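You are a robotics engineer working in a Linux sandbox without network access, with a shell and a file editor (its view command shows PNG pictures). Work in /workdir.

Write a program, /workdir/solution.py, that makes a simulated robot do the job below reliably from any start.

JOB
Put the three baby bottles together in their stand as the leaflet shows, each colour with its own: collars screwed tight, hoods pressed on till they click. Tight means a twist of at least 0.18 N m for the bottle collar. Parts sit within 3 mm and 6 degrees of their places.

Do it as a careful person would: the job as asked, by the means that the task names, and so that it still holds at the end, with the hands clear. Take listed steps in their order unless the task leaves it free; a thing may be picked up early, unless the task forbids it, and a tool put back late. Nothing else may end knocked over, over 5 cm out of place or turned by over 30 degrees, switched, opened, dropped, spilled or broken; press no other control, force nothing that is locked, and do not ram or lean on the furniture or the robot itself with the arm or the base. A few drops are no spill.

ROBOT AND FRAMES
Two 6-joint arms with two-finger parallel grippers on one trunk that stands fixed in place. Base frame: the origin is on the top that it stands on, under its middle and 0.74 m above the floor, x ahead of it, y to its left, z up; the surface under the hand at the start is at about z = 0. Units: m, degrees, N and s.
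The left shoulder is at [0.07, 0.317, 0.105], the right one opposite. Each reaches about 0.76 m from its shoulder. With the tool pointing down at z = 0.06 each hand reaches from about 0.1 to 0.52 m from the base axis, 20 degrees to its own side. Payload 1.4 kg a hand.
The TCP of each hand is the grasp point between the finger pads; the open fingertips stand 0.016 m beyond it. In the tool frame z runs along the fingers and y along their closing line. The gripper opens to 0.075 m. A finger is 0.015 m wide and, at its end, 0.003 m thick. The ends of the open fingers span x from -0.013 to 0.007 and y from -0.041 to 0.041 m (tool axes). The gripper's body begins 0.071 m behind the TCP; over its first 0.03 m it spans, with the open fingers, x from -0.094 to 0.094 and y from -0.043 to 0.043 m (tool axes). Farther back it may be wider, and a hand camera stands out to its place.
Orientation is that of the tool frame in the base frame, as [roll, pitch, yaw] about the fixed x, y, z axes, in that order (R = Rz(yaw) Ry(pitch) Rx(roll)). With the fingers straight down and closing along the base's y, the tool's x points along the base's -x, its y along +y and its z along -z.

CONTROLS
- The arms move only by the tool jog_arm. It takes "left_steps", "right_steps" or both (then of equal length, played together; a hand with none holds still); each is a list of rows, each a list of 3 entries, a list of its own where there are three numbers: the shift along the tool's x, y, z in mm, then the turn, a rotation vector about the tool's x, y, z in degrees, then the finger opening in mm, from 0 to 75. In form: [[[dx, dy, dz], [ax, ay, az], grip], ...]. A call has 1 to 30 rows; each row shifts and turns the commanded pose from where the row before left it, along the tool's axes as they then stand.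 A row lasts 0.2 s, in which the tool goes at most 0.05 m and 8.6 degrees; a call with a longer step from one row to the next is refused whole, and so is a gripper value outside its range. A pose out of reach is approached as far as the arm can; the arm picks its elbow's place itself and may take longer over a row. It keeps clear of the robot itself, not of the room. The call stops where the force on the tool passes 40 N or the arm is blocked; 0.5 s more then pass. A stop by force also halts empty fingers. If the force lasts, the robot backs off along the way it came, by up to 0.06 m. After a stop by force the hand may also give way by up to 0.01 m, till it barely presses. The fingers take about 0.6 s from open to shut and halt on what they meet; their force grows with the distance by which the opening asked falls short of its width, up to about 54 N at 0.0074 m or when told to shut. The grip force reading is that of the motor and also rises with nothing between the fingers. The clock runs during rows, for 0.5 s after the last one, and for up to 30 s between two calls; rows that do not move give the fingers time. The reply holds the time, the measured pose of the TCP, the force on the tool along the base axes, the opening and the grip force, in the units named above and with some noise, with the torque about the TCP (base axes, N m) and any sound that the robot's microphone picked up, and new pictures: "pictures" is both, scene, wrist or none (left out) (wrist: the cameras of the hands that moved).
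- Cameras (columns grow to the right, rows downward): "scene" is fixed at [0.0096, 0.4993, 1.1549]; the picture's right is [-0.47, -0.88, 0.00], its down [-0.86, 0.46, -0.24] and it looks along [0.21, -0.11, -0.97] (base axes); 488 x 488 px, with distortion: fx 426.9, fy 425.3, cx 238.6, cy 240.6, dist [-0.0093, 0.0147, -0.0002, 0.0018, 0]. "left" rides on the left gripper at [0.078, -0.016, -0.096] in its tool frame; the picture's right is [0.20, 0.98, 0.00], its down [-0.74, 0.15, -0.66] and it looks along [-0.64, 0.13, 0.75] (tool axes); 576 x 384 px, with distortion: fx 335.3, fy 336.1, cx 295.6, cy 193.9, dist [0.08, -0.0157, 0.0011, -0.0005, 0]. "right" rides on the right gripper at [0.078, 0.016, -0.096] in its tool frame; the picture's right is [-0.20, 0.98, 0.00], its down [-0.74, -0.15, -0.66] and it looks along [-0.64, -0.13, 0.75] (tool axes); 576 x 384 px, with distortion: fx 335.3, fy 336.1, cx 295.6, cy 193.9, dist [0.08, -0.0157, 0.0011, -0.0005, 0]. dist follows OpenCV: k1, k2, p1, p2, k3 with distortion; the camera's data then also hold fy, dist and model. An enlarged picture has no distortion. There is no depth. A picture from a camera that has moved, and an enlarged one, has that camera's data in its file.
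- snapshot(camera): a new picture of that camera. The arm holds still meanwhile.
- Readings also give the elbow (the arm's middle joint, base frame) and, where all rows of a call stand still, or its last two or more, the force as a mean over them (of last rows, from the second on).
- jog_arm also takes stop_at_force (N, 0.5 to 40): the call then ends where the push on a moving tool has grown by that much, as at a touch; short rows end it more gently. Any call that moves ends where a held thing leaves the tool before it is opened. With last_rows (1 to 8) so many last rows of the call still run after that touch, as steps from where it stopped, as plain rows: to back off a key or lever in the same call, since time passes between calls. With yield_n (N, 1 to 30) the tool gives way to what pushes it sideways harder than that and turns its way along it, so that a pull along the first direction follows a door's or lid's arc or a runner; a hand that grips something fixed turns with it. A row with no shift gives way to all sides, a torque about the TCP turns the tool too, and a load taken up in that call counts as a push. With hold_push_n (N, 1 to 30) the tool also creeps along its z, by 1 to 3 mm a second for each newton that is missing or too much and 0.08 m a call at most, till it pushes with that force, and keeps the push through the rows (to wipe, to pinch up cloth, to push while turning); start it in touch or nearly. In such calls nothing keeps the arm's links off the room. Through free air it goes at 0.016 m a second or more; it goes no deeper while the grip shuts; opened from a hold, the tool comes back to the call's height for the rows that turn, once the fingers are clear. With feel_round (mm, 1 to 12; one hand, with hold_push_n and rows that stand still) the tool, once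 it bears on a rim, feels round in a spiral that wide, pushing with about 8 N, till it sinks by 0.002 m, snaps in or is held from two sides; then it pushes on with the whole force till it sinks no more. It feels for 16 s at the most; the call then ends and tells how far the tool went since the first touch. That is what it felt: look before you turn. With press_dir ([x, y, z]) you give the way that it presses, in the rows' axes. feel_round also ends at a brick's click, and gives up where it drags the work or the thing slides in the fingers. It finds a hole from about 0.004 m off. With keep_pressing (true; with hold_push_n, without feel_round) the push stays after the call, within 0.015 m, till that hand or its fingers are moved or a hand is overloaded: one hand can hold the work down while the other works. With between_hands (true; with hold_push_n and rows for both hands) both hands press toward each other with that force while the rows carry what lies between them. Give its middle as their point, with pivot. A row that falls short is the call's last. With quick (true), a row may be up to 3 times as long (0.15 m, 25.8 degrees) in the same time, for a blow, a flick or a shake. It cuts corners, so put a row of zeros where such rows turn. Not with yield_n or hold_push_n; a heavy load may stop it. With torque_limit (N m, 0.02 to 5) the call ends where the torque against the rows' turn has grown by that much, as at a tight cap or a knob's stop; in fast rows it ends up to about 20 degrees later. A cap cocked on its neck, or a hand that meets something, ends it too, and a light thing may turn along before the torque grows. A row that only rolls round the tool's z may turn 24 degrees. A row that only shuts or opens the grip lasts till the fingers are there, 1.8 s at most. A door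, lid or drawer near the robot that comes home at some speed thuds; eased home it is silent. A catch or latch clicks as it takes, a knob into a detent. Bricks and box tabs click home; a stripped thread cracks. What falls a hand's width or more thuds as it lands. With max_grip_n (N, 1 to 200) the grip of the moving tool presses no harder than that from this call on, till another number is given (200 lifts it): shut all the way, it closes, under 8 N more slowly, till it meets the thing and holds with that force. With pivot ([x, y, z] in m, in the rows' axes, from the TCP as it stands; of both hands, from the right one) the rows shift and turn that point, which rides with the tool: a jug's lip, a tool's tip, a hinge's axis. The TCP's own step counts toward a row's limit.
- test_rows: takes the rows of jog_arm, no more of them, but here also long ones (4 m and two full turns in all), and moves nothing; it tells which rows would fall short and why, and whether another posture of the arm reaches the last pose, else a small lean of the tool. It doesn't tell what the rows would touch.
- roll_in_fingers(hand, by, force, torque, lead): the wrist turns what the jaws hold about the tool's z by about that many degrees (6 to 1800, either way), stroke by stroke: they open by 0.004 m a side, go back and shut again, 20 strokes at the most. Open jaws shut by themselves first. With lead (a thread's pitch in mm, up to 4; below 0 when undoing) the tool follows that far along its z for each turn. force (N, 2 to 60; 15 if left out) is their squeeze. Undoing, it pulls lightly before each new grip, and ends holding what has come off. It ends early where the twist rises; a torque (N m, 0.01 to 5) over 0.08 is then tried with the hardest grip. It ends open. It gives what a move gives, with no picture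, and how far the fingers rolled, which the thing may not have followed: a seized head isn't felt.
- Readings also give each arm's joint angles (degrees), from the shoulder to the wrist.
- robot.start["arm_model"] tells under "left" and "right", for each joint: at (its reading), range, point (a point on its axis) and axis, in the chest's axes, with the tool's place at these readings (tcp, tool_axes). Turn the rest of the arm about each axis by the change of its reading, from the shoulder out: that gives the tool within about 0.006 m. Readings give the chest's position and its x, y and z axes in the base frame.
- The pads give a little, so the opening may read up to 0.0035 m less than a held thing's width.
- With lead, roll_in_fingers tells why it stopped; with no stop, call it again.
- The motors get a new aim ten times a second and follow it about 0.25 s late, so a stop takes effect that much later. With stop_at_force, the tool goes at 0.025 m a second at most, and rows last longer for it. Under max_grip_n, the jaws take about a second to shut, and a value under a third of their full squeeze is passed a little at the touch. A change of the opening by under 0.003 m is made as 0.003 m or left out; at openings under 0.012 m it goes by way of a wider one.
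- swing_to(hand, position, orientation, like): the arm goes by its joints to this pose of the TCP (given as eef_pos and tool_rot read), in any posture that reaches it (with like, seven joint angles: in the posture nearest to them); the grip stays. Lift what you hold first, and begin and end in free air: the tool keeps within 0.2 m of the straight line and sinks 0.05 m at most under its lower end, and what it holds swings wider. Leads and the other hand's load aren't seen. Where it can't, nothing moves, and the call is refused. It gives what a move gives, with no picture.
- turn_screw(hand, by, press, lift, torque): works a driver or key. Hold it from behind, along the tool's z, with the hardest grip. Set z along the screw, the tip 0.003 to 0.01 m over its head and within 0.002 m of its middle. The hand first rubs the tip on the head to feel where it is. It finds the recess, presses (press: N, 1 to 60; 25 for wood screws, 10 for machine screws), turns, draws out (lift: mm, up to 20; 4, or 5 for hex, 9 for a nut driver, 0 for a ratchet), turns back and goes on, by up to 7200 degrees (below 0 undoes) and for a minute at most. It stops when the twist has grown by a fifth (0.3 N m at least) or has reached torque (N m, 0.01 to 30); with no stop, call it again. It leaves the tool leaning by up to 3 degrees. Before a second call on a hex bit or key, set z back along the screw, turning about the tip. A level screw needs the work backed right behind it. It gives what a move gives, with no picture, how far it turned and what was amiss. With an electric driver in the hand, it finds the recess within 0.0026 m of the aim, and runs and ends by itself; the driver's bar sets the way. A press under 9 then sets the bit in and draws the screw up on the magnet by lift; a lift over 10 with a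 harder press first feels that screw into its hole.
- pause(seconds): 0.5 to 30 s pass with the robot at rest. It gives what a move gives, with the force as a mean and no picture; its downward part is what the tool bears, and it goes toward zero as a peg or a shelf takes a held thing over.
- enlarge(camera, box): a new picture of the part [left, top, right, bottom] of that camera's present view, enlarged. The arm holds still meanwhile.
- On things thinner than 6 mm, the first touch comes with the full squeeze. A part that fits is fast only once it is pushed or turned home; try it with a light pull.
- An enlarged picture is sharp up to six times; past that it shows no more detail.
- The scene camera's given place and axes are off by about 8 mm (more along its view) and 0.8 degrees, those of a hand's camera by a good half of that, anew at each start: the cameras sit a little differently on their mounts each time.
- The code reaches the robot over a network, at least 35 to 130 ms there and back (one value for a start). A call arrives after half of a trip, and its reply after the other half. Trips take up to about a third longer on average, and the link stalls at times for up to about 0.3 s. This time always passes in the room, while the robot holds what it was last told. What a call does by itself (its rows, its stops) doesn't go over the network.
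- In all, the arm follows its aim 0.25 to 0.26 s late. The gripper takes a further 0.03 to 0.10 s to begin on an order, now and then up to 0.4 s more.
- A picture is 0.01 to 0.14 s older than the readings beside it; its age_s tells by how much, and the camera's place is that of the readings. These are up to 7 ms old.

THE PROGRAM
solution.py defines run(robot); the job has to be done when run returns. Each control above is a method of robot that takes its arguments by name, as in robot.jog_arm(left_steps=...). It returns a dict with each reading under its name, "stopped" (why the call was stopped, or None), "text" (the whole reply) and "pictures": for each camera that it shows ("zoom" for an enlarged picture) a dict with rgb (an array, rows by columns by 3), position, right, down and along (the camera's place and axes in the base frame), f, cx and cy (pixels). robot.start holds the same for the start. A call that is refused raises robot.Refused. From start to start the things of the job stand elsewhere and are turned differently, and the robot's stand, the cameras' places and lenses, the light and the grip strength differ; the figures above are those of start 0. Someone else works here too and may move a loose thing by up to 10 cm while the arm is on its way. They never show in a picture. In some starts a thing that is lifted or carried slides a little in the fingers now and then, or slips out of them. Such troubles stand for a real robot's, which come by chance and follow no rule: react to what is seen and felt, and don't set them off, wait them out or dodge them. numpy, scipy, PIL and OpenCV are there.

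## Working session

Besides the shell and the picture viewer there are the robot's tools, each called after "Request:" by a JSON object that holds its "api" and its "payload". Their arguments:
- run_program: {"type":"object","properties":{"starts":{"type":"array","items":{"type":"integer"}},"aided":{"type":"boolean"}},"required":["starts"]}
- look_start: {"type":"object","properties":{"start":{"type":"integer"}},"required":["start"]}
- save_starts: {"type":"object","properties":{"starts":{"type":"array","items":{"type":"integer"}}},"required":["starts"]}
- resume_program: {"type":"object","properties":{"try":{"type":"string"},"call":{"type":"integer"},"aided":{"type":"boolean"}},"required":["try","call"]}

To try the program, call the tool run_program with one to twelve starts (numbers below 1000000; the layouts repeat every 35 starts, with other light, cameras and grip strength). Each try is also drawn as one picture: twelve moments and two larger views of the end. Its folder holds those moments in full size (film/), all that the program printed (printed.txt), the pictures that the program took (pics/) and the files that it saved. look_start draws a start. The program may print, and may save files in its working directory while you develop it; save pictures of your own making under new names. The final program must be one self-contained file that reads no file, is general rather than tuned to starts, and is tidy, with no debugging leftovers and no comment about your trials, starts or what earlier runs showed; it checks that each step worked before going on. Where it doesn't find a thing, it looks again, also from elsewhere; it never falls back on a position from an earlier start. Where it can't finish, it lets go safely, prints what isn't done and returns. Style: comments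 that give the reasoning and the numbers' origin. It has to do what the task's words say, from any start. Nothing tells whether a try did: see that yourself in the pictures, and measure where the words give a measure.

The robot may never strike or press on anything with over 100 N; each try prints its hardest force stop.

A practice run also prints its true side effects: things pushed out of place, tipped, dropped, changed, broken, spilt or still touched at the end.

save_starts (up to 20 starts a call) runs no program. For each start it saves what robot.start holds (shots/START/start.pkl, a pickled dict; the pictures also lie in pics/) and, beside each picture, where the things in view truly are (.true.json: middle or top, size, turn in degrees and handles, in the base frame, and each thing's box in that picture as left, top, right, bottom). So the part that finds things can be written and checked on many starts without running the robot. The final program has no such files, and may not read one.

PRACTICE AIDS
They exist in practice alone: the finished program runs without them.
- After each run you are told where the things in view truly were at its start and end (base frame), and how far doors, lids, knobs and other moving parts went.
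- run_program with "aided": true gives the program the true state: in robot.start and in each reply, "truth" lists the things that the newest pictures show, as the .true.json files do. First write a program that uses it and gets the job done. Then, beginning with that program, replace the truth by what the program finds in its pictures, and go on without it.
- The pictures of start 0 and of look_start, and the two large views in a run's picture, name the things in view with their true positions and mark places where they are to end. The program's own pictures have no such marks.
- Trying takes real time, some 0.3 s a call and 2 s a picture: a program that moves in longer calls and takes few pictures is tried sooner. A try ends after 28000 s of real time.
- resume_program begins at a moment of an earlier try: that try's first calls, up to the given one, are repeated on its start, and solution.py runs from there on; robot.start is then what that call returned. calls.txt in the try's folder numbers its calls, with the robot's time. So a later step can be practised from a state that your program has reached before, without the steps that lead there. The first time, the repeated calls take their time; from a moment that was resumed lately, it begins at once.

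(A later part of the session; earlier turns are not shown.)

```bash
cd /workdir; sed -n 200,540p src/60_job.py; cat dev/wrap.py
```

```text
        held, height = part.within(*arm.pose()), height_of(grip)
        axis = unit(held.axis * [1, 0, 1])
        dent = np.sqrt(np.clip(1 - arm.opening / BULB, .01, .3)) * (part.kind == "teat")
        arm.gripped = Thing(part.kind, part.colour, held.at(height) * [1, 0, 1] - height * axis, axis, np.array([0, dent, 0]))
        arm.load = part
        self.world.renew(part, arm.gripped, .002, rad(4), arm)
        if part.colour in COLOURS:                  # there is only one of it
            for twin in self.best(part.colour, part.kind):
                if twin is not part:
                    self.world.remove(twin)
        self.lift(arm, LIFT + .02)
        self.watch(arm)

    def watch(self, arm, stack=()):
        """Look at the held part, which may have slid in the fingers, and at the stack below it. All
        pictures show the part alike and share their errors, so each starts from the grip as taken."""
        part = arm.load
        for shift, tilt in ((.0015, 4), (.006, 12)):
            if not self.holds(arm, arm.gripped):
                raise Trouble(f"the {part} has slipped")
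            self.world.renew(part, arm.gripped, np.array([shift, .0007, shift]), rad(tilt), arm)
            shown = self.look(arm)
            if shown.get(part) != 0:
                break
        if tilt > 4 and (shown.get(part) or 0) > .7:
            arm.gripped = copy(part)
        if stack and stack[-1].credit < 0 and not shown.get(stack[-1]):
            raise Trouble(f"the {stack[-1]} is no longer where it was")

    def release(self, arm, place, axis):
        """The held part is expected to come to rest like this."""
        part, arm.load = arm.load, None
        self.world.renew(part, Thing(part.kind, part.colour, place, axis), .003, rad(6))
        part.credit, part.best, part.sense = 1.9 * SURE, 0, .15

    def let_go(self, arm, place, axis, rise):
        self.release(arm, place, axis)
        arm.set_grip(width_of(arm.gripped) + SPARE)
        self.lift(arm, rise)

    def set_down(self, arm, stack):
        part = arm.load
        worth, place, axis, R = self.relay(arm, part, part, self.relays(part, stack))
        if worth <= 0:
            raise Trouble(f"no place to put the {part} down")
        self.hover(arm, *tool_for(part, place, axis, R), LIFT)
        self.watch(arm)
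        p, R = tool_for(part, place, axis, R)
        p[2] = max(p[2], lowest_finger(R, arm.opening + SPARE) + .002)
        arm.settle(p + .012 * UP, R, .0015, 3)
        self.lower(arm, p - .0015 * UP, R, .004, 6)
        down = part.carried(*arm.pose())
        if axis[2] < .9:
            self.world.dropped.add((part.colour, part.kind))
        if axis[2] > .5:
            down.place[2], down.axis = down.lowest()[2], UP
        self.let_go(arm, down.place, down.axis, LIFT + .02)
        self.look(arm)

    def put(self, arm, stack, R):
        """Lower the held part into its seat, steering by pictures that show both."""
        part, how = arm.load, HANDLING[arm.load.kind]

        def pose(rise):
            return tool_for(part, seat_of(stack, part.kind) + rise * UP, UP, R)

        def line_up(rise, within):
            for _ in range(4):
                self.watch(arm, stack)
                held = part.carried(*arm.pose())
                off = held.place - seat_of(stack, part.kind) - rise * UP
                if norm(off[:2]) < within and abs(off[2]) < .003 and angle_between(held.axis, UP) < rad(2):
                    break
                arm.settle(*pose(rise), .8 * within, 3)

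        self.hover(arm, *pose(0), how.clear)
        line_up(how.clear, .0025)
        for _ in range(3):
            arm.settle(*pose(how.entry + .004), .0015, 2)
            line_up(how.entry + .004, .001 if part.kind in ("collar", "hood", "teat") else .0014)
            short = self.lower(arm, *pose(how.drop), .004, 8) + min(how.drop, 0)
            if short < .004:
                return self.let_go(arm, seat_of(stack, part.kind), UP, max(how.clear, LIFT) + .015)
            self.world.shake(stack[1:] or stack, np.array([.001, .001, 0]) * (len(stack) > 1))
            self.lift(arm, how.entry + .006 - short)
        raise Trouble(f"the {part} does not go in")

    def sits(self, part, stack):
        """Whether the part is upright on the stack's axis at the height of its seat."""
        # A hood rests a little high till it is pressed.
        height, sunk = HANDLING[part.kind].seat + .002 * (part.kind == "hood"), .004 if part.kind == "hood" else .003
        if len(stack) > 1:
            self.world.shake(stack[1:], np.array([.0008, .0008, 0]))
        for attempt in range(4):
            shown = self.inspect(part) if attempt or not self.busy else self.look(self.busy)
            if part not in self.world.things:
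                return False
            if shown.get(part) == 0 and attempt:
                self.world.shake([part], .003, rad(8))
            elif shown.get(part):
                off = part.middle() - base_of(stack, part.kind).at(height + MIDDLE[part.kind])
                # The task allows 3 mm and 6 degrees; a single look has to show it well within that.
                misfit = max(norm(off[:2]) / .003, abs(off[2]) / sunk, angle_between(part.axis, UP) / rad(6))
                if misfit < (.65 if attempt == 0 else 1):
                    return True
                if attempt > 1:
                    break
        return False

    def add_part(self, stack):
        """Take the stack's next part one stage on: to its seat, or to where it can be gripped better."""
        kind = PARTS[len(stack) - 1]
        colour = {"vent": "blue", "teat": "beige"}.get(kind, stack[0].colour)
        attempts = self.attempts[stack[0].colour, len(stack)]

        def on_top():
            return next((t for t in self.best(colour, kind) if norm(t.place - seat_of(stack, kind)) < .035), None)

        def accept(part):
            if not part or not self.sits(part, stack):
                return False
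            self.world.tie(part, base_of(stack, kind), HANDLING[kind].seat,
                           [.001, .001, .003 if kind in ("collar", "hood") else .0004], rad(.7))
            part.seated = True
            stack.append(part)
            print(f"{part} placed")
            return True

        carried_over = self.busy and self.busy.load
        if not carried_over:
            if accept(on_top()):
                return
            part = on_top() or self.find(colour, kind, attempts)
            arm, grip, R = self.choose_grip(part, stack)
            self.pick(arm, part, grip, R)
        arm, part = self.busy, self.busy.load
        score, R = self.seating(arm, part, stack)
        # After trouble with a part in the hand, a new grip is tried every other time.
        if part.kind != kind or score < FEASIBLE or carried_over and attempts % 2 == 0:
            return self.set_down(arm, stack)
        arm.heard = ""
        self.put(arm, stack, R)
        if kind == "hood" and "snap" in arm.heard:
            self.fast.add(part)
        if not accept(part):
            raise Trouble(f"the {part} does not sit in its place")

    # -------------------------------------------------------------------------- screwing and pressing

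    def screw(self, stack):
        """Turn the collar on in strokes. The bottle spins freely in its ring and is held only by the
        friction under its foot, about 0.02 N m for each newton of push: so the push is the clutch."""
        bottle, collar = stack[1], stack[-1]
        arm, grip, (start, way_in, end) = self.choose_stroke(stack)

        def poses(a, b):
            R = about(2, np.linspace(a, b, int(abs(b - a) / rad(7)) + 2)[1:]) @ swing(grip.axis, UP)
            return collar.place - R @ grip.place, R

        def pose(a):
            return [x[-1] for x in poses(a, a)]

        def swing_round(a, b):
            arm.expect(arm.play(arm.motors_for(inverse(arm.foot(), *poses(a, b))), rest=1))

        arm.grip = OPEN
        self.hover(arm, *pose(way_in), LIFT, .01)
        self.look(arm)
        arm.expect(arm.slide(*pose(way_in), .012))
        azimuth, turned, since_down, stops = way_in, 0, 0, 0
        while True:
            swing_round(azimuth, start)
            azimuth = start
            self.world.shake([collar], np.array([0, 0, .001]))
            self.world.shake(stack[1:], np.array([.0005, .0005, 0]))
            self.look(arm)
            # The collar comes down by 7 mm in all. One that jams high up is cocked on its thread.
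            high = collar.place[2] - bottle.place[2] - TIGHT
            down = high < .0025
            since_down *= down
            if down and stops >= 2 or since_down > rad(900) or turned > rad(2200) or stops >= 5:
                break
            arm.settle(*pose(start), .0012, 2)
            arm.set_grip(0, 32)
            if not self.holds(arm, grip):
                raise Trouble(f"the grip on the {collar} failed")
            p, R = poses(start, end)
            p[:, 2] = arm.pose()[0][2] - np.linspace(0, PITCH * (start - end) / (2 * np.pi), len(p))
            q = np.array([arm.posture(), *inverse(arm.foot(), p, R)])
            pushing = arm.motors_for(q) + arm.yielding(q, PADS, 18 if since_down < rad(450) else 25)
            arm.play([(arm.aim + pushing[0]) / 2, pushing[0]], rest=1)
            through = arm.play(pushing[1:], rest=1, torque_limit=.25)
            stroke = max(-turn_of(arm.pose()[1] @ pose(start)[1].T)[2], 0)
            azimuth, turned, since_down = start - stroke, turned + stroke, since_down + stroke
            stops = stops + 1 if "torque" in arm.halt else 0
            if through:
                arm.play([arm.motors_for(q[-1])], rest=0)
            arm.set_grip(OPEN)
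        swing_round(azimuth, way_in)
        self.lift(arm, LIFT + .015)
        if not (down and stops >= 2):
            raise Trouble(f"the {collar} does not get tight")
        self.fast.add(collar)
        print(f"{collar} tight")

    def press(self, stack):
        """Press the hood on with shut fingertips, so that no hard grip has to carry the push."""
        hood, tip, choices = stack[-1], np.array([.005, 0, .016]), []
        for arm in self.arms:
            for lean in range(15, 50, 5):
                grip = grip_on(hood, lean, .0466, tip)
                score, R = ease(arm, self.room(arm, stack), grip, hood.place[None], UP[None], .015, 0)
                choices.append((score.max() - lean / 200 + .2 * (arm is self.busy), arm, grip, R[0, score.argmax()]))
        _, arm, grip, R = max(choices, key=lambda choice: choice[0])
        self.hover(arm, *tool_for(grip, hood.place, UP, R), .015, .01)
        self.look(arm)
        arm.set_grip(0, 10)
        p, R = tool_for(grip, hood.place, UP, R)
        arm.settle(p + .004 * UP, R, .001, 3)
        arm.heard = ""
        arm.slide(p - .001 * UP, R, .004)
        for force in (7, 13, 19, 25, 30, 34):       # push fits take 5 to about 25 N
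            q = inverse(arm.foot(), np.r_[p[:2], arm.pose()[0][2]], R)
            through = arm.play([arm.motors_for(q) + arm.yielding(q, tip, force)], rest=3)
            if "snap" in arm.heard or not through:
                break
        arm.play([arm.motors_for(q)], rest=0)
        if "snap" in arm.heard:
            self.fast.add(hood)
        self.lift(arm, .025)
        arm.set_grip(OPEN)
        self.world.shake([hood], np.array([.0005, .0005, .002]))
        if hood not in self.fast:
            raise Trouble(f"the {hood} did not click")
        print(f"{hood} clicked")

    # -------------------------------------------------------------------------- the whole

    def recover(self, trouble):
        """After any trouble: note a lost part, open an empty hand and get it out of the thick."""
        print(f"trouble: {trouble}")
        for arm in self.arms:
            arm.shunned += [] if arm.goal is None else [arm.goal]
            arm.goal = None
        arm = self.busy
        if not arm:
            return
        arm.play([arm.motors])
        if arm.load and not self.holds(arm, arm.gripped):
            part = arm.load
            self.world.dropped.add((part.colour, part.kind))
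            seat = seat_of(self.stacks[self.serving], part.kind)
            if norm((part.carried(*arm.pose()).place - seat)[:2]) < .015:
                self.release(arm, seat, UP)         # it may have fallen into its place
            else:
                self.world.lose(part)
                arm.load = None
        if not arm.load and arm.grip <= PINCH:
            arm.set_grip(min(arm.opening + SPARE, OPEN))
        if self.room(arm).gap_at(arm.foot(), arm.posture()[None], arm.balls()) < .02:
            with suppress(Trouble):
                self.lift(arm, LIFT)

    def stage(self, stack):
        """From 1 for the bare ring to 6; a half less while the collar or the hood is loose."""
        return len(stack) - .5 * (stack[-1].kind in ("collar", "hood") and stack[-1] not in self.fast)

    def open_steps(self):
        """The stage, the attempts so far and the colour of each stack that can still be worked on."""
        steps = []
        for colour, stack in self.stacks.items():
            top = stack[-1]
            if top.credit < 0 and top.kind not in ("ring", "collar") and top not in self.fast:
                stack.pop()                         # missed in several pictures: it is checked anew
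                top.seated, top.credit = False, 1.9 * SURE
            stage = self.stage(stack)
            if stage < 6 and self.attempts[colour, stage] < ATTEMPTS:
                steps.append((stage, self.attempts[colour, stage], colour))
        return steps

    def assemble(self):
        """Do each of the leaflet's steps for all three bottles before the next."""
        while True:
            steps = self.open_steps()
            if self.busy and self.busy.load:        # the part in the hand comes first
                steps = [step for step in steps if step[2] == self.serving]
                if not steps:
                    self.empty_hand()
                    continue
            if not steps:
                return
            stage, _, self.serving = min(steps)
            try:
                {4.5: self.screw, 5.5: self.press}.get(stage, self.add_part)(self.stacks[self.serving])
            except Trouble as trouble:
                self.recover(trouble)
            self.attempts[self.serving, stage] += 1
            for arm in self.arms:
                arm.goal = None

    def empty_hand(self):
        """Put down a part that can't be fitted; as a last resort, on whatever is below it."""
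        arm = self.busy
        for _ in range(3):
            try:
                if arm.load:
                    self.set_down(arm, self.stacks[self.serving])
            except Trouble as trouble:
                self.recover(trouble)
        if arm.load:
            p, R = arm.pose()
            with suppress(Trouble):
                self.lower(arm, p - arm.load.carried(p, R).lowest()[2] * UP, R, .01, 6)
            down = arm.load.carried(*arm.pose())
            with suppress(Trouble):
                self.let_go(arm, down.place, down.axis, LIFT)

    def report(self):
        for colour in COLOURS:
            stage = self.stage(self.stacks[colour]) if self.stacks else 1
            step = {4.5: "tightening the collar", 5.5: "pressing the hood on"}.get(stage)
            print(f"{colour} bottle done" if stage == 6 else
                  f"not done: the {colour} bottle, from {step or 'fitting the ' + PARTS[int(stage) - 1]} on")


def run(robot):
    job = Job(robot)
    try:
        job.survey()
        job.assemble()
    except Trouble as trouble:
        job.recover(trouble)
    with suppress(Trouble):
        job.park()
    job.report()
"dev wrapper: logs calls, sightings and truth comparisons"
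import os,sys,time,traceback,pickle,builtins
import numpy as np
from base import Log
HALF=dict(bottle=.055,vent=.0415,teat=.0185,collar=.0135,hood=.0235,ring=.0115)
def plain(t): return (t.kind,t.colour,t.place.copy(),t.axis.copy(),t.dent.copy())
def instrument(S,r,out,looks):
    np.set_printoptions(precision=2,suppress=True,linewidth=220)
    import cv2; cv2.setNumThreads(1)
    G={}
    def w(*a): out.write(f'[{r.n} {r.last["time_s"]:.0f}s] '+' '.join(map(str,a))+'\n'); out.flush()
    def pr(*a):
        w(*a)
        if str(a[0]).startswith(('trouble','given','not done')):
            G['troubles']=G.get('troubles',0)+1
            if G['troubles']<3 and str(a[0]).startswith('trouble'): builtins.print(r.n,str(a[0])[9:90])
    S.print=pr
    def truth(t):
        p=t.carried(*t.holder.pose()) if t.holder else t; c=p.at(HALF[t.kind])
        o=[x for x in r.last.get('truth',[]) if x['name'].split()[-1]==t.kind]
        if not o: return ''
        x=min(o,key=lambda x:S.norm(x['centre']-c)); e=(c-x['centre'])*1000
        return f' e({e[0]:.1f},{e[1]:.1f},{e[2]:.1f}) t{S.deg(np.arccos(p.axis[2])):.0f}/{x.get("tilt",0)}' if S.norm(e)<60 else ''
    fit=S.fit; track=S.World.track; study=S.World.study
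    def fit_(view,guess,cov,others=(),*a):
        s=fit(view,guess,cov,others,*a); G.setdefault('fits',[]).append((guess,s,others)); G.setdefault('covs',[]).append(cov); return s
    def track_(self,view,thing):
        G['fits']=[]; G['covs']=[]; s=track(self,view,thing); G['seen'].append((thing,s,*G['fits'][0])); g,f,o=G['fits'][0]
        G['rec'].append(dict(guess=plain(g),cov=G['covs'][0],fit=f and plain(f.thing),score=f and f.score,share=f and f.share,others=[plain(x) for x in o],res=s,held=bool(thing.holder),seated=thing.seated)); return s
    def study_(self,view,*a):
        G['seen']=[]; G['rec']=[]; before=list(self.things); shown=study(self,view,*a); f=sys._getframe(1); names=[]
        while f and len(names)<4 and f.f_code.co_name not in('assemble','run'): names.append(f.f_code.co_name); f=f.f_back
        w('  look',view.arm.side[0],view.n if view.n!=r.n else '','<'.join([x for x in names[1:] if x not in('g','add_part')][:2]),' '.join(f'{t.colour[0]}{t.kind[0]}{"*"*bool(t.holder)}{s.score*100:.0f}/{s.share*10:.0f}{"" if sc else "!" if sc==0 else "?"}'+(truth(t) if (t.holder or t is G.get("part") or t is G.get("top")) and t in self.things else '') for t,sc,g,s,o in G['seen'] if s and s.share>.25),
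          *[f'+{t}{t.middle()}' for t in self.things if t not in before],*[f'-{t}' for t in before if t not in self.things])
        a=view.arm; pickle.dump(dict(n=view.n,side=a.side,faults=a.faults,mount=a.mount,wood=a.wood,motors=view.motors,slack=view.slack,opening=view.opening,rec=G['rec'],where=names[1:],things=[(plain(t),t.holder and t.holder.side,t.seated,t.credit) for t in self.things]),looks); looks.flush()
        return shown
    vi=S.View.__init__
    def vi_(self,*a): vi(self,*a); self.n=r.n
    S.View.__init__=vi_
    play=S.Arm.play
    def play_(self,aims,*a,**k):
        aims=list(aims); rec=dict(side=self.side,n=r.n+1,aim0=self.aim.copy(),m0=self.motors.copy(),aims=np.array(aims),k=k,by=sys._getframe(1).f_code.co_name,rest=k.get('rest',2))
        x=play(self,aims,*a,**k); rec.update(aim1=self.aim.copy(),m1=self.motors.copy(),ok=x,F=self.reading('ft_force')); pickle.dump(rec,plays); plays.flush()
        if 'torque_limit' in k: w('  turn F',rec['F'],'T',self.reading('ft_torque'),'STOP'*('torque' in self.halt) or self.halt[:60],self.heard[-40:])
        if rec['by']=='press' and k.get('rest')==3: w('  press F',rec['F'],self.halt[:60],self.heard[-40:])
        return x
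    S.Arm.play=play_; plays=open(os.path.dirname(os.path.abspath(looks.name))+'/plays.pkl','wb')
    route=S.route
    def route_(arm,q1,room,*a):
        t=time.process_time(); ok=False
        try: x=route(arm,q1,room,*a); ok=x; return x
        finally:
            t=time.process_time()-t
            if not ok or len(ok)>1: pickle.dump(dict(n=r.n,side=arm.side,q0=arm.posture(),q1=q1,foot=arm.foot(),balls=arm.balls(),faults=arm.faults,room=room.__dict__,way=ok,t=t),open('routes.pkl','ab'))
    S.route=route_
    S.fit=fit_; S.World.track=track_; S.World.study=study_
    def trace(name,fn):
        f=getattr(S.Job,name)
        def g(self,*a,**k):
            t=time.process_time(); G['job']=self; fn(self,a,None); x=f(self,*a,**k); fn(self,a,(x,time.process_time()-t)); return x
        setattr(S.Job,name,g)
    def cg(s,a,x):
        G['part']=a[0]; G['top']=a[1][-1]
        if x: (arm,grip,R),t=x; w('grip',a[0],a[0].middle(),'axis',a[0].axis,arm.side,'lean',round(S.lean_of(grip)),'h',round(1000*S.height_of(grip)),'q',S.deg(S.inverse(arm.foot(),*S.tool_for(grip,a[0].place,a[0].axis,R))).round(),f'{t:.1f}s')
    trace('choose_grip',cg)
    trace('put',lambda s,a,x: x or w('put',a[0].load,'lean',round(S.lean_of(a[0].load)),'open',a[0].opening,'q',S.deg(S.inverse(a[0].foot(),*S.tool_for(a[0].load,S.seat_of(a[1],a[0].load.kind),S.UP,a[2]))).round()))
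    trace('set_down',lambda s,a,x: x or w('set_down',a[0].load))
    def lg(s,a,x):
        if not x: p,R=a[0].pose(); l=a[0].load; w('let_go off',(p+R@l.place-a[1])*1000,'F',a[0].reading('ft_force'),(a[0].reply['stopped'] or '')[:50])
    trace('let_go',lg)
    def st(s,a,x):
        G['part']=a[0]
        if x: base=S.base_of(a[1],a[0].kind); w('sits',x[0],(a[0].middle()-base.at(S.HANDLING[a[0].kind].seat+S.MIDDLE[a[0].kind]))*1000,'tilt',round(S.deg(np.arccos(a[0].axis[2])),1))
    trace('sits',st)
    def cs(s,a,x):
        G['part']=a[0][-1]
        if x: w('stroke',x[0][0].side,round(S.lean_of(x[0][1])),S.deg(x[0][2]))
    trace('choose_stroke',cs)
    trace('survey',lambda s,a,x: x and w('survey',f'{x[1]:.0f}s cpu','leaflet',np.array(s.leaflet),'pegs',np.array(s.pegs).ravel(),'missing',s.world.missing(),len(s.world.things)))
    trace('survey',lambda s,a,x: x and pickle.dump(dict(means=[np.float16(s.table.mean(i)) for i in range(3)],leaflet=s.leaflet,pegs=s.pegs,things=[plain(t) for t in s.world.things]),open('table.pkl','wb')))
    return G
def run(S,robot):
    r=Log(robot); t0=time.time(); out=open('trace.txt','w'); G=instrument(S,r,out,open('looks.pkl','wb'))
    try: S.run(r)
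    except Exception: traceback.print_exc(file=out); traceback.print_exc(limit=-3,file=sys.stdout)
    import resource; j=G.get('job'); print('END',j and [j.stage(s) for s in j.stacks.values()],'MB',resource.getrusage(0).ru_maxrss//1024,'troubles',G.get('troubles',0),'calls',r.n,'robot',round(r.last['time_s']),'wall',round(time.time()-t0),'cpu',round(time.process_time()))
```

```bash
cd /workdir; cat src/30_world.py src/40_plan.py; cat dev/mk.py dev/plan2.py; cat dev/exp/squash.py | head -40
```

```text
# ------------------------------------------------------------------------------ what is where

CELL = .003
SURE = 1.2                                          # credit that no single picture can give


class World:
    """One Kalman filter over both arms' faults and all things' places and axes. Each sighting thus
    both finds a thing and calibrates the arm, and the newest one counts most where the hand now is."""

    def __init__(self, arms):
        self.arms, self.things = arms, []
        self.covariance = block_diag(fault_covariance(), fault_covariance())
        self.looked_from = {arm: arm.motors for arm in arms}
        self.last_seen = {}                         # where each sort of part last went missing
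        self.leaflet = 1, 0, 0                      # x of its foot, least and most y; once they are known
        self.dropped = set()                        # the sorts that may lie any way up

    def rows(self, member):
        size = len(FAULT_SPREAD)
        if member in self.arms:
            return size * self.arms.index(member) + np.arange(size)
        return 2 * size + 6 * self.things.index(member) + np.arange(6)

    def add(self, thing, shift, tilt):
        self.things.append(thing)
        self.covariance = block_diag(self.covariance, thing.spread(shift, tilt))

    def remove(self, thing):
        for axis in (0, 1):
            self.covariance = np.delete(self.covariance, self.rows(thing), axis)
        self.things.remove(thing)

    def lose(self, thing):
        if thing.rested or thing.holder:
            place = thing.holder.pose()[0] if thing.holder else thing.place
            self.last_seen.setdefault((thing.colour, thing.kind), []).append(place)
        self.remove(thing)

    def renew(self, thing, pose, shift, tilt, holder=None):
        """Start a thing afresh at the pose of another."""
        self.remove(thing)
        thing.place, thing.axis, thing.dent, thing.holder = pose.place, pose.axis, pose.dent, holder
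        self.add(thing, shift, tilt)

    def shake(self, things, shift, tilt=0.):
        """These things may have been moved a little, all as one."""
        rows = np.concatenate([self.rows(thing) for thing in things])
        self.covariance[np.ix_(rows, rows)] += np.tile(things[0].spread(shift, tilt), (len(things),) * 2)

    def joined(self, rates):
        whole = np.zeros((len(next(iter(rates.values()))), len(self.covariance)))
        for member, rate in rates.items():
            whole[:, self.rows(member)] = rate
        return whole

    def learn(self, rates, misfit, noise, limit=np.inf):
        """Take in a measurement that misses its forecast by `misfit` and changes with the members at
        these rates. One that is off by many times the spread counts less; beyond `limit`, not at all."""
        rates = self.joined(rates)
        shared = self.covariance @ rates.T
        spread = rates @ shared + noise
        surprise = misfit @ np.linalg.solve(spread, misfit)
        if surprise > limit:
            return False
        gain = np.linalg.solve(spread * max(1, surprise / (6 + 2 * len(misfit))), shared.T).T
        self.covariance = self.covariance - gain @ shared.T
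        self.covariance = (self.covariance + self.covariance.T) / 2
        change = gain @ misfit
        for arm in self.arms:
            arm.faults = arm.faults + change[self.rows(arm)]
        for thing in self.things:
            thing.nudge(change[self.rows(thing)])
        return True

    def learn_mount(self, views):
        """Where the fingers show tells how the camera sits on the hand."""
        arm, misfit, mount = views[0].arm, mount_misfit(views), slice(MOUNT_SHIFT.start, MOUNT_TURN.stop)
        spread, x = FAULT_SPREAD[mount], np.zeros(6)

        def residuals(x):
            return np.r_[misfit(np.r_[np.zeros(mount.start), x * spread, 0, 0, 0]) / 2, x]

        def rates(x):
            return np.array([residuals(x + e) - residuals(x - e) for e in .02 * np.eye(6)]).T / .04

        for softness in (10, 3, .7):
            best = least_squares(residuals, x, rates, loss="cauchy", f_scale=softness)
            x = best.x
        arm.faults[mount], rows = x * spread, self.rows(arm)[mount]
        self.covariance[np.ix_(rows, rows)] = np.linalg.inv(best.jac.T @ best.jac + np.eye(6)) * np.outer(spread, spread)

    def rest(self, thing):
        """A loose thing touches the table or a board; a ring stands level on its plate."""
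        thing.rested = True
        if thing.kind == "ring":
            self.learn({thing: np.eye(6)[2:5]}, np.r_[BOARD, 0, 0] - thing.state()[2:5], np.diag([.0003, .002, .002]) ** 2, 60)
            return
        r, h, z = thing.lowest()
        rate = np.r_[UP, -r * unit(thing.axis[:2]), h]
        self.learn({thing: rate[None]}, np.array([BOARD / 2 - z]), np.array([[.004 ** 2]]), 16)

    def tie(self, thing, base, height, shift, tilt):
        """The thing sits on the other's axis at this height, within a shift and a tilt."""
        rate = np.eye(6) + height * np.eye(6, k=3)
        self.learn({thing: np.eye(6), base: -rate}, rate @ base.state() - thing.state(),
                   np.diag(np.r_[shift, tilt, tilt, 1] ** 2))

    def forecast(self, view, thing):
        """The thing in the camera's frame, and how that changes with the arm's faults and its own state."""
        arm, small = view.arm, 1e-5
        faults = arm.faults + np.r_[[0 * arm.faults], small * np.eye(len(arm.faults))]
        p, R = arm.camera(faults) if thing.holder else view.pose(faults)
        states = np.c_[apply(R.swapaxes(1, 2), thing.place - p), thing.axis @ R]
        return thing.within(p[0], R[0]), {arm: (states[1:] - states[0]).T / small, thing: block_diag(R[0].T, R[0].T)}

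    def take_in(self, view, thing, sighting, limit):
        guess, rates = self.forecast(view, thing)
        return self.learn(rates, sighting.thing.state() - guess.state(), sighting.covariance, limit)

    def in_view(self, view):
        """The things in front of the camera, each in the camera's frame."""
        pose, camera = view.pose(), view.arm.camera()
        seen = {t: t.within(*camera if t.holder else pose) for t in self.things if t.holder in (None, view.arm)}
        return {t: s for t, s in seen.items() if .03 < s.middle()[2] and norm(s.middle()) < .6
                and (abs(s.middle()[:2]) - .03 < s.middle()[2] * view.centre / view.f).all()}

    def drift(self, view):
        """What was learnt of the wander fades over some 30 degrees of the joints' way."""
        arm, rows = view.arm, self.rows(view.arm)[WANDER]
        kept = np.exp(-norm(view.motors - self.looked_from[arm]) / rad(30) - .01)
        self.looked_from[arm], arm.faults[WANDER] = view.motors, kept * arm.faults[WANDER]
        self.covariance[rows] *= kept
        self.covariance[:, rows] *= kept
        self.covariance[rows, rows] += (1 - kept ** 2) * FAULT_SPREAD[WANDER] ** 2

    def track(self, view, thing):
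        """Follow a known thing into a view: its score, 0 if it is missing, None if it is hidden."""
        guess, rates = self.forecast(view, thing)
        rates = self.joined(rates)
        others = [seen for t, seen in self.in_view(view).items() if t is not thing]
        sighting = fit(view, guess, rates @ self.covariance @ rates.T, others, thing.kind == "teat" or bool(thing.holder))
        if not sighting or sighting.share < .25:
            return None
        if sighting.score < GOOD or not self.take_in(view, thing, sighting, 60):
            if sighting.share < (.6 if sighting.score > .15 else .4):
                return None
            thing.credit -= SURE * sighting.share * ramp(-norm(guess.middle()), -.6, -.35)
            return 0
        # Seen from near by, true parts match by 0.8 or more, and other things by 0.67 at the most.
        thing.best = max(thing.best, sighting.score * min(sighting.share + .2, 1))
        proven = thing.best > .72 or thing.credit > SURE or thing.seated
        thing.credit = min(thing.credit + sighting.score * sighting.share, 1.9 * SURE if proven else SURE)
        if thing.kind == "bottle" and not thing.holder and thing.axis[2] < .5:
            # Its coloured band is the same both ways round; only the measuring lines tell.
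            twin = fit(view, sighting.thing.reversed(), sighting.covariance * 1e-6, others)
            thing.sense += (sighting.score - twin.score) * sighting.share if twin else 0
            if thing.sense < 0:
                thing.sense *= -1
                self.renew(thing, thing.reversed(), .003, rad(4))
        return sighting.score

    def missing(self):
        """The sorts of part of which not all are known for sure."""
        sure = [(t.colour, t.kind) for t in self.things if t.credit > SURE or t.seated or t.holder]
        return {(colour, kind) for colour in KINDS for kind in KINDS[colour]
                if sure.count((colour, kind)) < (3 if kind in ("vent", "teat") else 1)}

    def study(self, view, covered=()):
        """Bring everything up to date from a view; returns what `track` said of each thing."""
        self.drift(view)
        # The plainest things come first, so that the faint ones are sought in a narrow place.
        order = sorted(self.in_view(view), key=lambda t: (not t.holder, t.kind in ("bottle", "teat"), -t.credit))
        shown = {thing: self.track(view, thing) for thing in order if thing not in covered}
        # A loose thing that fits poorly may be of another kind, or tilted: it is sought anew.
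        poor = [t for t, score in shown.items() if score is not None and not (t.seated or t.holder)
                and score < .8 and t.best < .9]
        wanted = self.missing() | {(t.colour, kind) for t in poor for kind in KINDS[t.colour]}
        known = [seen for t, seen in self.in_view(view).items() if t not in poor and shown.get(t) != 0 or t.seated or t.holder]
        for sighting in discover(view, known, wanted, self.dropped):
            thing = sighting.thing.carried(*view.pose())
            rivals = [t for t in self.things if not t.holder and t.colour == thing.colour
                      and norm(t.middle() - thing.middle()) < .028]
            if all(not t.seated and (shown.get(t) == 0 or sighting.score > max(shown.get(t) or 0, t.best - .05) + .06)
                   for t in rivals):
                for rival in rivals:
                    self.remove(rival)
                self.add(thing, .1, 1)
                self.take_in(view, thing, sighting, np.inf)
                thing.credit = thing.best = sighting.score * sighting.share
        self.weed()
        return shown

    def weed(self):
        """Forget what was missed too often, and the leaflet's drawings: those seem to lie in or behind it."""
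        foot, y_low, y_high = self.leaflet
        for thing in [t for t in self.things if not (t.seated or t.holder)]:
            x, y, z = thing.middle()
            if x > foot + .17 or x - z * np.tan(rad(30)) > foot + .004 and y_low + .015 < y < y_high - .015:
                self.remove(thing)
            elif thing.credit < .1:
                self.lose(thing)
            elif thing.credit > SURE and not thing.rested:
                self.rest(thing)


class Table:
    """What the pictures show of the top itself, averaged over all views on a grid of 3 mm: where it
    is bare wood, how deep its tint is, and where it is black at the height of the pegs' holes."""

    def __init__(self):
        self.cells = np.stack(np.meshgrid(np.arange(0, .7, CELL), np.arange(-.9, .92, CELL), indexing="ij"), -1)
        self.sums, self.counts = np.zeros((2, 3) + self.cells.shape[:2], np.float32)

    def add(self, view):
        p, R = view.pose()
        grey = view.image.mean(2)
        wood = (abs(view.cold) < .07) & (abs(view.deep) < .2)
        around = cv2.medianBlur(grey.astype(np.uint8), 25)
        hole = ramp(1 - grey / (around + 5.), .45, .65) * (blur(wood, 6) < .5)
        for layer, (z, image) in enumerate(((0, wood), (0, np.clip(view.deep, -.25, .1)), (PEG_TOP, hole))):
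            points = (self.cells - p[:2]) @ R[:2] + (z - p[2]) * R[2]
            pixels = view.pixel(points)
            usable = sample(np.float32(~view.fingers), pixels) * (norm(points, axis=-1) < .5)
            self.sums[layer] += usable * sample(np.float32(image), pixels)
            self.counts[layer] += usable

    def mean(self, layer):
        return self.sums[layer] / (self.counts[layer] + .5)

    def spots(self, radius):
        """Places 3 cm apart with bare wood all round."""
        clearing = CELL * cv2.distanceTransform(np.uint8(self.mean(0) > .5), cv2.DIST_L2, 0)
        return self.cells[::10, ::10][clearing[::10, ::10] > radius]

    def leaflet(self, middle):
        """The leaflet's foot, 0.42 m long and roughly behind the stand, is a step from the wood's tint
        to the paper's. Returns its x and its least and most y, with room for its being askew."""
        x, y = np.moveaxis(self.cells, -1, 0)
        deep = blur(self.mean(1), 1)
        step = np.clip(np.roll(deep, 4, 0) - np.roll(deep, -4, 0), 0, .15)
        best = np.argmax(cv2.blur(step, (round(.42 / CELL), 3)) * (x > .42) * (x < .62) * (abs(y - middle) < .11))
        return x.flat[best] - .008, y.flat[best] - .222, y.flat[best] + .222

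    def pegs(self, things, leaflet):
        """The row of three black spots that is not made of collars, print or the robot's screws."""
        black = np.minimum(blur(self.mean(2), 1), .3)
        x, y = np.moveaxis(self.cells, -1, 0)
        black[(x < .12) | (x > leaflet[0] - .03) & (y > leaflet[1]) & (y < leaflet[2]) | (y < leaflet[1])] = 0
        for thing in things:
            if thing.kind == "collar":
                black[norm(self.cells - thing.place[:2], axis=-1) < .045] = 0
        rows = []
        for step in PEG_PITCH * about(2, rad(np.arange(0, 180, 1.5)))[:, :2, 0]:
            shift = np.round(step / CELL).astype(int)
            total = black + np.roll(black, shift, (0, 1)) + np.roll(black, -shift, (0, 1))
            rows.append((total.max(), self.cells.reshape(-1, 2)[total.argmax()] + np.outer([-1, 0, 1], step)))
        return max(rows, key=lambda row: row[0])[1]


# ------------------------------------------------------------------------------ keeping clear
# The hand is a heap of balls in tool axes, the things in the room are cylinders.

LINK = .045                                         # half the thickness of the arm's links
PARKED = {"left": rad([75, -25, 105, 80, 0, 0]), "right": rad([-75, -25, 105, 80, 0, 0])}     # folded, facing out


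def link_balls(foot, q):
    """Points along the upper arm and the forearm, the wrist, and the motor that stands 9 cm out from it."""
    points, axes, _ = chain(foot, q)
    along = np.array([.25, .5, .75, 1])[:, None]
    balls = [points[..., i, None, :] * (1 - along) + points[..., i + 1, None, :] * along for i in (1, 2)]
    return np.concatenate(balls + [points[..., 4:5, :] - [[0], [.06]] * axes[..., 4:5, :]], -2)


class Room:
    """What an arm has to keep clear of: things, rods (end, end, radius), the leaflet (x of its foot,
    least and most y), the wall on the right (its y) and everything below the floor."""

    def __init__(self, things, rods, leaflet, wall, floor):
        rows = [(*t.at((low + high) / 2000), *t.axis, r / 1000, (high - low) / 2000)
                for t in things for r, low, high in BULK[t.kind]]
        rows += [(*(a + b) / 2, *unit(b - a), r, norm(b - a) / 2) for a, b, r in rods]
        self.solids, self.leaflet, self.wall, self.floor = np.array(rows), leaflet, wall, floor

    def gap(self, points, radii, most=.035):
        """The least free space (up to `most`) round each set of balls in a stack; not the floor's."""
        x_foot, y_low, y_high = self.leaflet
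        x, y, z = np.moveaxis(points, -1, 0)
        # The leaflet leans back by 30 degrees and is 0.27 m high; the back wall is 0.17 m behind its foot.
        gaps = np.maximum(np.maximum((x_foot - x) * .87 + z * .5, z - .28), np.maximum(y_low - y, y - y_high))
        gaps = np.minimum(gaps, np.minimum(x_foot + .15 - x, y - self.wall))
        gaps = np.minimum(gaps - radii, most).reshape(-1)
        flat, radii = points.reshape(-1, 3), np.broadcast_to(radii, x.shape).reshape(-1)
        reach = np.hypot(self.solids[:, 6], self.solids[:, 7]) + most
        near = ((self.solids[:, :3] > flat.min(0) - LINK - reach[:, None])
                & (self.solids[:, :3] < flat.max(0) + LINK + reach[:, None])).all(1)
        solids, reach = self.solids[near], reach[near]
        apart = (flat * flat).sum(1)[:, None] - 2 * flat @ solids[:, :3].T + (solids[:, :3] ** 2).sum(1)
        i, j = np.nonzero(apart < (reach + radii[:, None]) ** 2)
        v, solid = flat[i] - solids[j, :3], solids[j]
        h = (v * solid[:, 3:6]).sum(1)
        out, over = np.sqrt(np.maximum(apart[i, j] - h * h, 0)) - solid[:, 6], abs(h) - solid[:, 7]
        d = np.minimum(np.maximum(out, over), 0) + np.hypot(np.maximum(out, 0), np.maximum(over, 0))
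        np.minimum.at(gaps, i, d - radii[i])
        return gaps.reshape(x.shape).min(-1)

    def gap_at(self, foot, q, balls):
        """Free space round arm and hand in each of these postures, also to the floor and the arm itself."""
        if len(q) > 200:
            return np.r_[self.gap_at(foot, q[:200], balls), self.gap_at(foot, q[200:], balls)]
        p, R = forward(foot, q)
        hand, links = p[:, None] + balls[:, :3] @ R.swapaxes(1, 2), link_balls(foot, q)
        own = np.hypot(norm(hand[..., :2] - foot[:2], axis=-1), np.maximum(hand[..., 2] - .095, 0) * 2) - .075
        for k in range(3):
            own = np.minimum(own, norm(hand - links[:, k, None], axis=-1) - .05)
        # The fingertips have to come down to the table; `ease` sees to it that they stay above.
        low = hand[..., 2] + .02 * (norm(balls[:, :3], axis=1) < .06)
        gaps = np.minimum(np.minimum(own, low - self.floor) - balls[:, 3], links[:, 2:, 2:].min(1) - LINK - self.floor)
        return np.minimum(gaps.min(1), self.gap(np.concatenate([hand, links], 1), np.r_[balls[:, 3], [LINK] * links.shape[1]]))


def steps_between(q0, q1, shift, angle):
    """Postures on the joints' straight way, no farther apart than a shift and a turn of the tool."""
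    fine = np.linspace(0, 1, 25)
    p, R = forward(0, q0 + fine[:, None] * (q1 - q0))
    cost = np.maximum(norm(np.diff(p, axis=0), axis=1) / shift,
                      norm(turn_of(R[:-1].swapaxes(1, 2) @ R[1:]), axis=1) / angle)
    cost = np.r_[0, np.cumsum(np.maximum(cost, abs(q1 - q0).max() / 24 / (1.5 * angle)) + 1e-9)]
    t = np.interp(np.linspace(0, cost[-1], int(cost[-1]) + 2), cost, fine)
    return q0 + t[1:, None] * (q1 - q0)


def route(arm, q1, room, margin=.025):
    """Corners of a way with `margin` of free space; near its ends, with what the ends have."""
    q0, foot, balls = arm.posture(), arm.foot(), arm.balls()
    ends = room.gap_at(foot, np.array([q0, q1]), balls)
    tips = forward(foot, np.array([q0, q1]))[0]

    def clear(a, b):
        q = steps_between(a, b, .015, .1)
        away = norm(forward(foot, q)[0][:, None] - tips, axis=-1)
        needed = np.minimum((ends - .002 + .2 * away).min(1), margin)
        return all((room.gap_at(foot, q[i::3], balls) >= needed[i::3]).all() for i in range(min(3, len(q))))

    if clear(q0, q1):
        return [q1]
    # Corners are drawn round the straight way, with the arm more or less folded and raised.
    along, folded, stray = CHANCE.uniform(size=(3, 1000, 1))
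    corners = q0 + np.clip(1.4 * along - .2, 0, 1) * (q1 - q0)
    corners += folded ** 2 * (PARKED[arm.side] - corners) * [0, 1, 1, .5, 0, 0]
    corners += stray * CHANCE.normal([0, -.2, -.15, -.1, 0, 0], [.25, .35, .35, .4, .25, .25], corners.shape)
    corners = corners[arm.leeway(corners) > .05]
    corners = corners[room.gap_at(foot, corners, balls) > margin]
    detours = norm(corners - q0, axis=1) + norm(corners - q1, axis=1)
    trees = [[q0]], [[q1]]                          # the free ways found so far from either end
    for q in corners[np.argsort(detours + CHANCE.exponential(.3, len(corners)))][:200]:
        ways = []
        for tree in trees:
            near = sorted(tree[1:], key=lambda way: norm(way[-1] - q) + .3 * len(way))[:2]
            ways.append(next((way + [q] for way in tree[:1] + near if clear(way[-1], q)), []))
            tree += [ways[-1]] * bool(ways[-1])
        if all(ways):
            return ways[0][1:] + ways[1][-2::-1]
    if margin > .02:
        return route(arm, q1, room, .012)
    raise Trouble(f"no free way for the {arm.side} arm")
import glob,sys,re
s=''.join(open(f).read() for f in sorted(glob.glob('/workdir/src/*.py')))
open('/workdir/dev/S.py','w').write(s)
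if sys.argv[1:2]==['dev']:
    for x in sys.argv[2:]: s+='\n'+open(f'/workdir/dev/exp/{x}.py').read()
    open('/workdir/solution.py','w').write("import os\nos.environ['OMP_NUM_THREADS']=os.environ['OPENBLAS_NUM_THREADS']='1'\nSOURCE=r'''"+s+"'''\n"+'''import sys,types; sys.path.insert(0,'/workdir/dev')
import wrap
def run(robot):
    open('S.py','w').write(SOURCE); S=types.ModuleType('S'); exec(compile(SOURCE,'S.py','exec'),S.__dict__); wrap.run(S,robot)
''')
if sys.argv[1:]==['final']: open('/workdir/solution.py','w').write(s)
"plans for dropped parts: how many picks till seated"
import sys; sys.path.insert(0,'/workdir/dev')
from plan import *
def fill(j,kind):
    for t in [t for t in j.world.things if t.kind in PARTS[:PARTS.index(kind)]]: j.world.remove(t)
    for c,s in j.stacks.items():
        for k in PARTS[:PARTS.index(kind)]:
            t=Thing(k,c,seat_of(s,k),UP); t.seated=True; j.world.add(t,.001,.01); s.append(t)
def chain_of(j,t,stack):
    out=[]
    for i in range(6):
        try: arm,grip,R=j.choose_grip(t,stack)
        except Trouble: return out+['NOGRIP']
        sc=j.seating(arm,grip,stack)[0]; out.append(f'{arm.side[0]}{lean_of(grip):.0f}h{1000*height_of(grip):.0f}')
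        if sc>=FEASIBLE: return out+[f'seat{sc:.1f}']
        w,place,axis,R=j.relay(arm,grip,t,j.relays(t,stack))
        if w<=0: return out+['NOPLACE']
        out.append(f'>{deg(np.arccos(axis[2])):.0f}'); t.place,t.axis=place.copy(),axis.copy()
        if axis[2]>.5: t.place[2],t.axis=0,UP
    return out+['LOOP']
if __name__=='__main__':
  kind,tilt=sys.argv[1],float(sys.argv[2]); rng=np.random.default_rng(1)
  for s in map(int,sys.argv[3:]):
    j=job_of(s); fill(j,kind); t=[t for t in j.world.things if t.kind==kind][0]; stack=j.stacks[t.colour]
    while True:
        p=np.r_[rng.uniform(.15,.48),stack[0].place[1]+rng.uniform(-.35,.35),0]
        if min(norm((o.middle()-p)[:2]) for o in j.world.things if o is not t)>.075 and min(norm(p-b) for b in BASE.values())>.14: break
    t.axis=about(2,rng.uniform(0,6.3))@about(1,rad(tilt))@UP; t.place=p; t.place=p-t.lowest()[2]*UP; t0=time.time()
    print(s,p[:2],t.axis,*chain_of(j,t,stack),f'{time.time()-t0:.0f}s',flush=True)
def run(robot):
    job = Job(robot); job.survey()
    for skip,lean in ((0,25),(1,45)):
        part = [t for t in job.best("beige","teat") if t.axis[2]>.99][skip]
        job.inspect(part); grip=grip_on(part,lean)
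        score,arm,R=max(((s.max(),a,R[0,s.argmax()]) for a in job.arms for s,R in [ease(a,job.room(a,[part]),grip,part.place[None],part.axis[None],LIFT)]),key=lambda x:x[0])
        arm.grip=.03; job.hover(arm,*tool_for(grip,part.place,part.axis,R),LIFT); job.look(arm)
        p,R=tool_for(grip,part.place,part.axis,R); arm.slide(p,R,.012); arm.trim(p,R); job.look(arm)
        for f in (1.5,3,5,8,15):
            arm.set_grip(0,f); o=arm.opening; arm.play([],rest=5); print('force',f,o,arm.opening,arm.reading('gripper_force')); robot.snapshot(camera=arm.side)
        arm.set_grip(.03); job.look(arm)
        arm.set_grip(0,3); arm.play([],rest=5); job.lift(arm,.05); print('lifted',arm.opening); robot.snapshot(camera=arm.side); arm.slide(p,R,.012); arm.set_grip(.03); job.lift(arm,.06)
```

```bash
cd /workdir; python3 dev/mk.py; (for k in "collar 90" "collar 180" "hood 90"; do echo == $k; python3 dev/plan2.py $k 0 1 2 3 4 5 6 7; done) > /tmp/a.txt 2>&1 & (for k in "hood 180" "bottle 90" "vent 78"; do echo == $k; python3 dev/plan2.py $k 0 1 2 3 4 5 6 7; done) > /tmp/b.txt 2>&1; wait; cat /tmp/a.txt /tmp/b.txt
```

```text
== collar 90
0 [0.32 0.51] [0.62 0.79 0.  ] l80h13 >45 l20h14 seat1.0 2s
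1 [ 0.46 -0.31] [-0.89  0.46  0.  ] r-85h14 >45 r20h14 seat1.0 2s
2 [0.26 0.51] [-0.33  0.94  0.  ] l65h13 >30 l20h14 seat1.0 3s
3 [0.3  0.08] [-0.82  0.57  0.  ] l-65h13 >30 l20h14 seat1.0 3s
4 [0.4  0.04] [-1.    0.08  0.  ] l-50h14 >15 l20h14 seat1.0 3s
5 [0.47 0.09] [-0.15 -0.99  0.  ] r-50h14 >15 r20h14 seat1.0 4s
6 [0.33 0.03] [0.53 0.85 0.  ] r95h14 >45 l20h14 seat1.0 3s
7 [0.47 0.16] [0.75 0.67 0.  ] l80h13 >45 l20h14 seat1.0 3s
== collar 180
0 [0.32 0.51] [ 0.  0. -1.] NOGRIP 0s
1 [ 0.46 -0.31] [-0.  0. -1.] NOGRIP 0s
2 [0.26 0.51] [-0.  0. -1.] NOGRIP 0s
3 [0.3  0.08] [-0.  0. -1.] NOGRIP 1s
4 [0.4  0.04] [-0.  0. -1.] NOGRIP 1s
5 [0.47 0.09] [-0. -0. -1.] NOGRIP 1s
6 [0.33 0.03] [ 0.  0. -1.] NOGRIP 1s
7 [0.47 0.16] [ 0.  0. -1.] r-135h14 >90 l-80h13 >45 l20h14 seat1.0 3s
== hood 90
0 [0.32 0.51] [0.62 0.79 0.  ] l80h28 >30 l25h28 seat1.1 2s
1 [ 0.46 -0.31] [-0.89  0.46  0.  ] r-80h28 >30 r25h28 seat1.1 1s
2 [0.26 0.51] [-0.33  0.94  0.  ] l60h28 seat0.5 0s
3 [0.3  0.08] [-0.82  0.57  0.  ] l-50h28 >15 l25h28 seat1.1 3s
4 [0.22 0.03] [ 0.01 -1.    0.  ] r-50h28 >15 l25h28 seat1.1 3s
5 [ 0.24 -0.25] [ 0.99 -0.1   0.  ] r130h28 >90 l55h28 seat0.7 1s
6 [0.47 0.34] [-0.96 -0.26  0.  ] l-50h28 >15 l25h28 seat1.1 2s
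7 [ 0.24 -0.09] [ 0.99 -0.17  0.  ] r80h28 >30 l25h28 seat1.1 3s
== hood 180
0 [0.32 0.51] [ 0.  0. -1.] l140h28 >90 r50h28 seat1.0 1s
1 [ 0.46 -0.31] [-0.  0. -1.] r140h28 >90 l50h28 seat0.9 1s
2 [0.26 0.51] [-0.  0. -1.] l140h28 >90 l55h28 seat0.7 1s
3 [0.3  0.08] [-0.  0. -1.] l140h28 >90 l55h28 seat0.7 1s
4 [0.22 0.03] [ 0. -0. -1.] r140h28 >90 r55h28 seat0.7 2s
5 [ 0.24 -0.25] [ 0. -0. -1.] r140h28 >90 l55h28 seat0.7 1s
6 [0.47 0.34] [-0. -0. -1.] l140h28 >90 r50h28 seat0.9 1s
7 [ 0.24 -0.09] [ 0. -0. -1.] l140h28 >90 r55h28 seat0.7 1s
== bottle 90
0 [0.25 0.14] [ 0.48 -0.88  0.  ] r65h68 seat0.6 0s
1 [ 0.29 -0.15] [0.98 0.17 0.  ] l110h45 >90 r60h68 seat0.8 2s
2 [0.25 0.28] [0.66 0.75 0.  ] l95h16 >90 l60h68 seat0.8 3s
3 [0.28 0.13] [-0.08  1.    0.  ] l60h68 seat0.8 0s
4 [0.4  0.04] [-1.    0.08  0.  ] r60h68 seat0.9 0s
5 [0.47 0.09] [-0.15 -0.99  0.  ] r-75h45 >90 l55h68 seat0.8 2s
6 [ 0.32 -0.08] [-0.71 -0.71  0.  ] l-90h45 >90 l50h68 seat0.9 1s
7 [0.41 0.23] [ 0.88 -0.48  0.  ] l100h68 >90 l55h68 seat0.9 2s
== vent 78
0 [0.2 0.5] [-0.38  0.9   0.21] l60h75 seat1.0 0s
1 [0.29 0.05] [-0.83  0.52  0.21] r-55h75 seat0.7 0s
2 [0.25 0.28] [0.65 0.73 0.21] l-105h36 >78 l50h75 seat1.0 3s
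3 [0.28 0.13] [-0.08  0.97  0.21] l-70h75 seat0.6 0s
4 [0.4  0.04] [-0.97  0.08  0.21] r55h75 seat1.0 0s
5 [0.47 0.09] [-0.14 -0.97  0.21] l-85h36 >78 r60h75 seat1.0 3s
6 [ 0.32 -0.08] [-0.69 -0.69  0.21] r-65h36 >78 r60h75 seat1.0 2s
7 [0.41 0.23] [ 0.86 -0.47  0.21] l85h75 >78 l55h75 seat1.0 2s
```

```bash
cd /workdir; python3 dev/mk.py dev; df -h /workdir | tail -1; du -sh runs
```

```text
/dev/vda        252G  4.6G   77G   6% /
3.0G	runs
```

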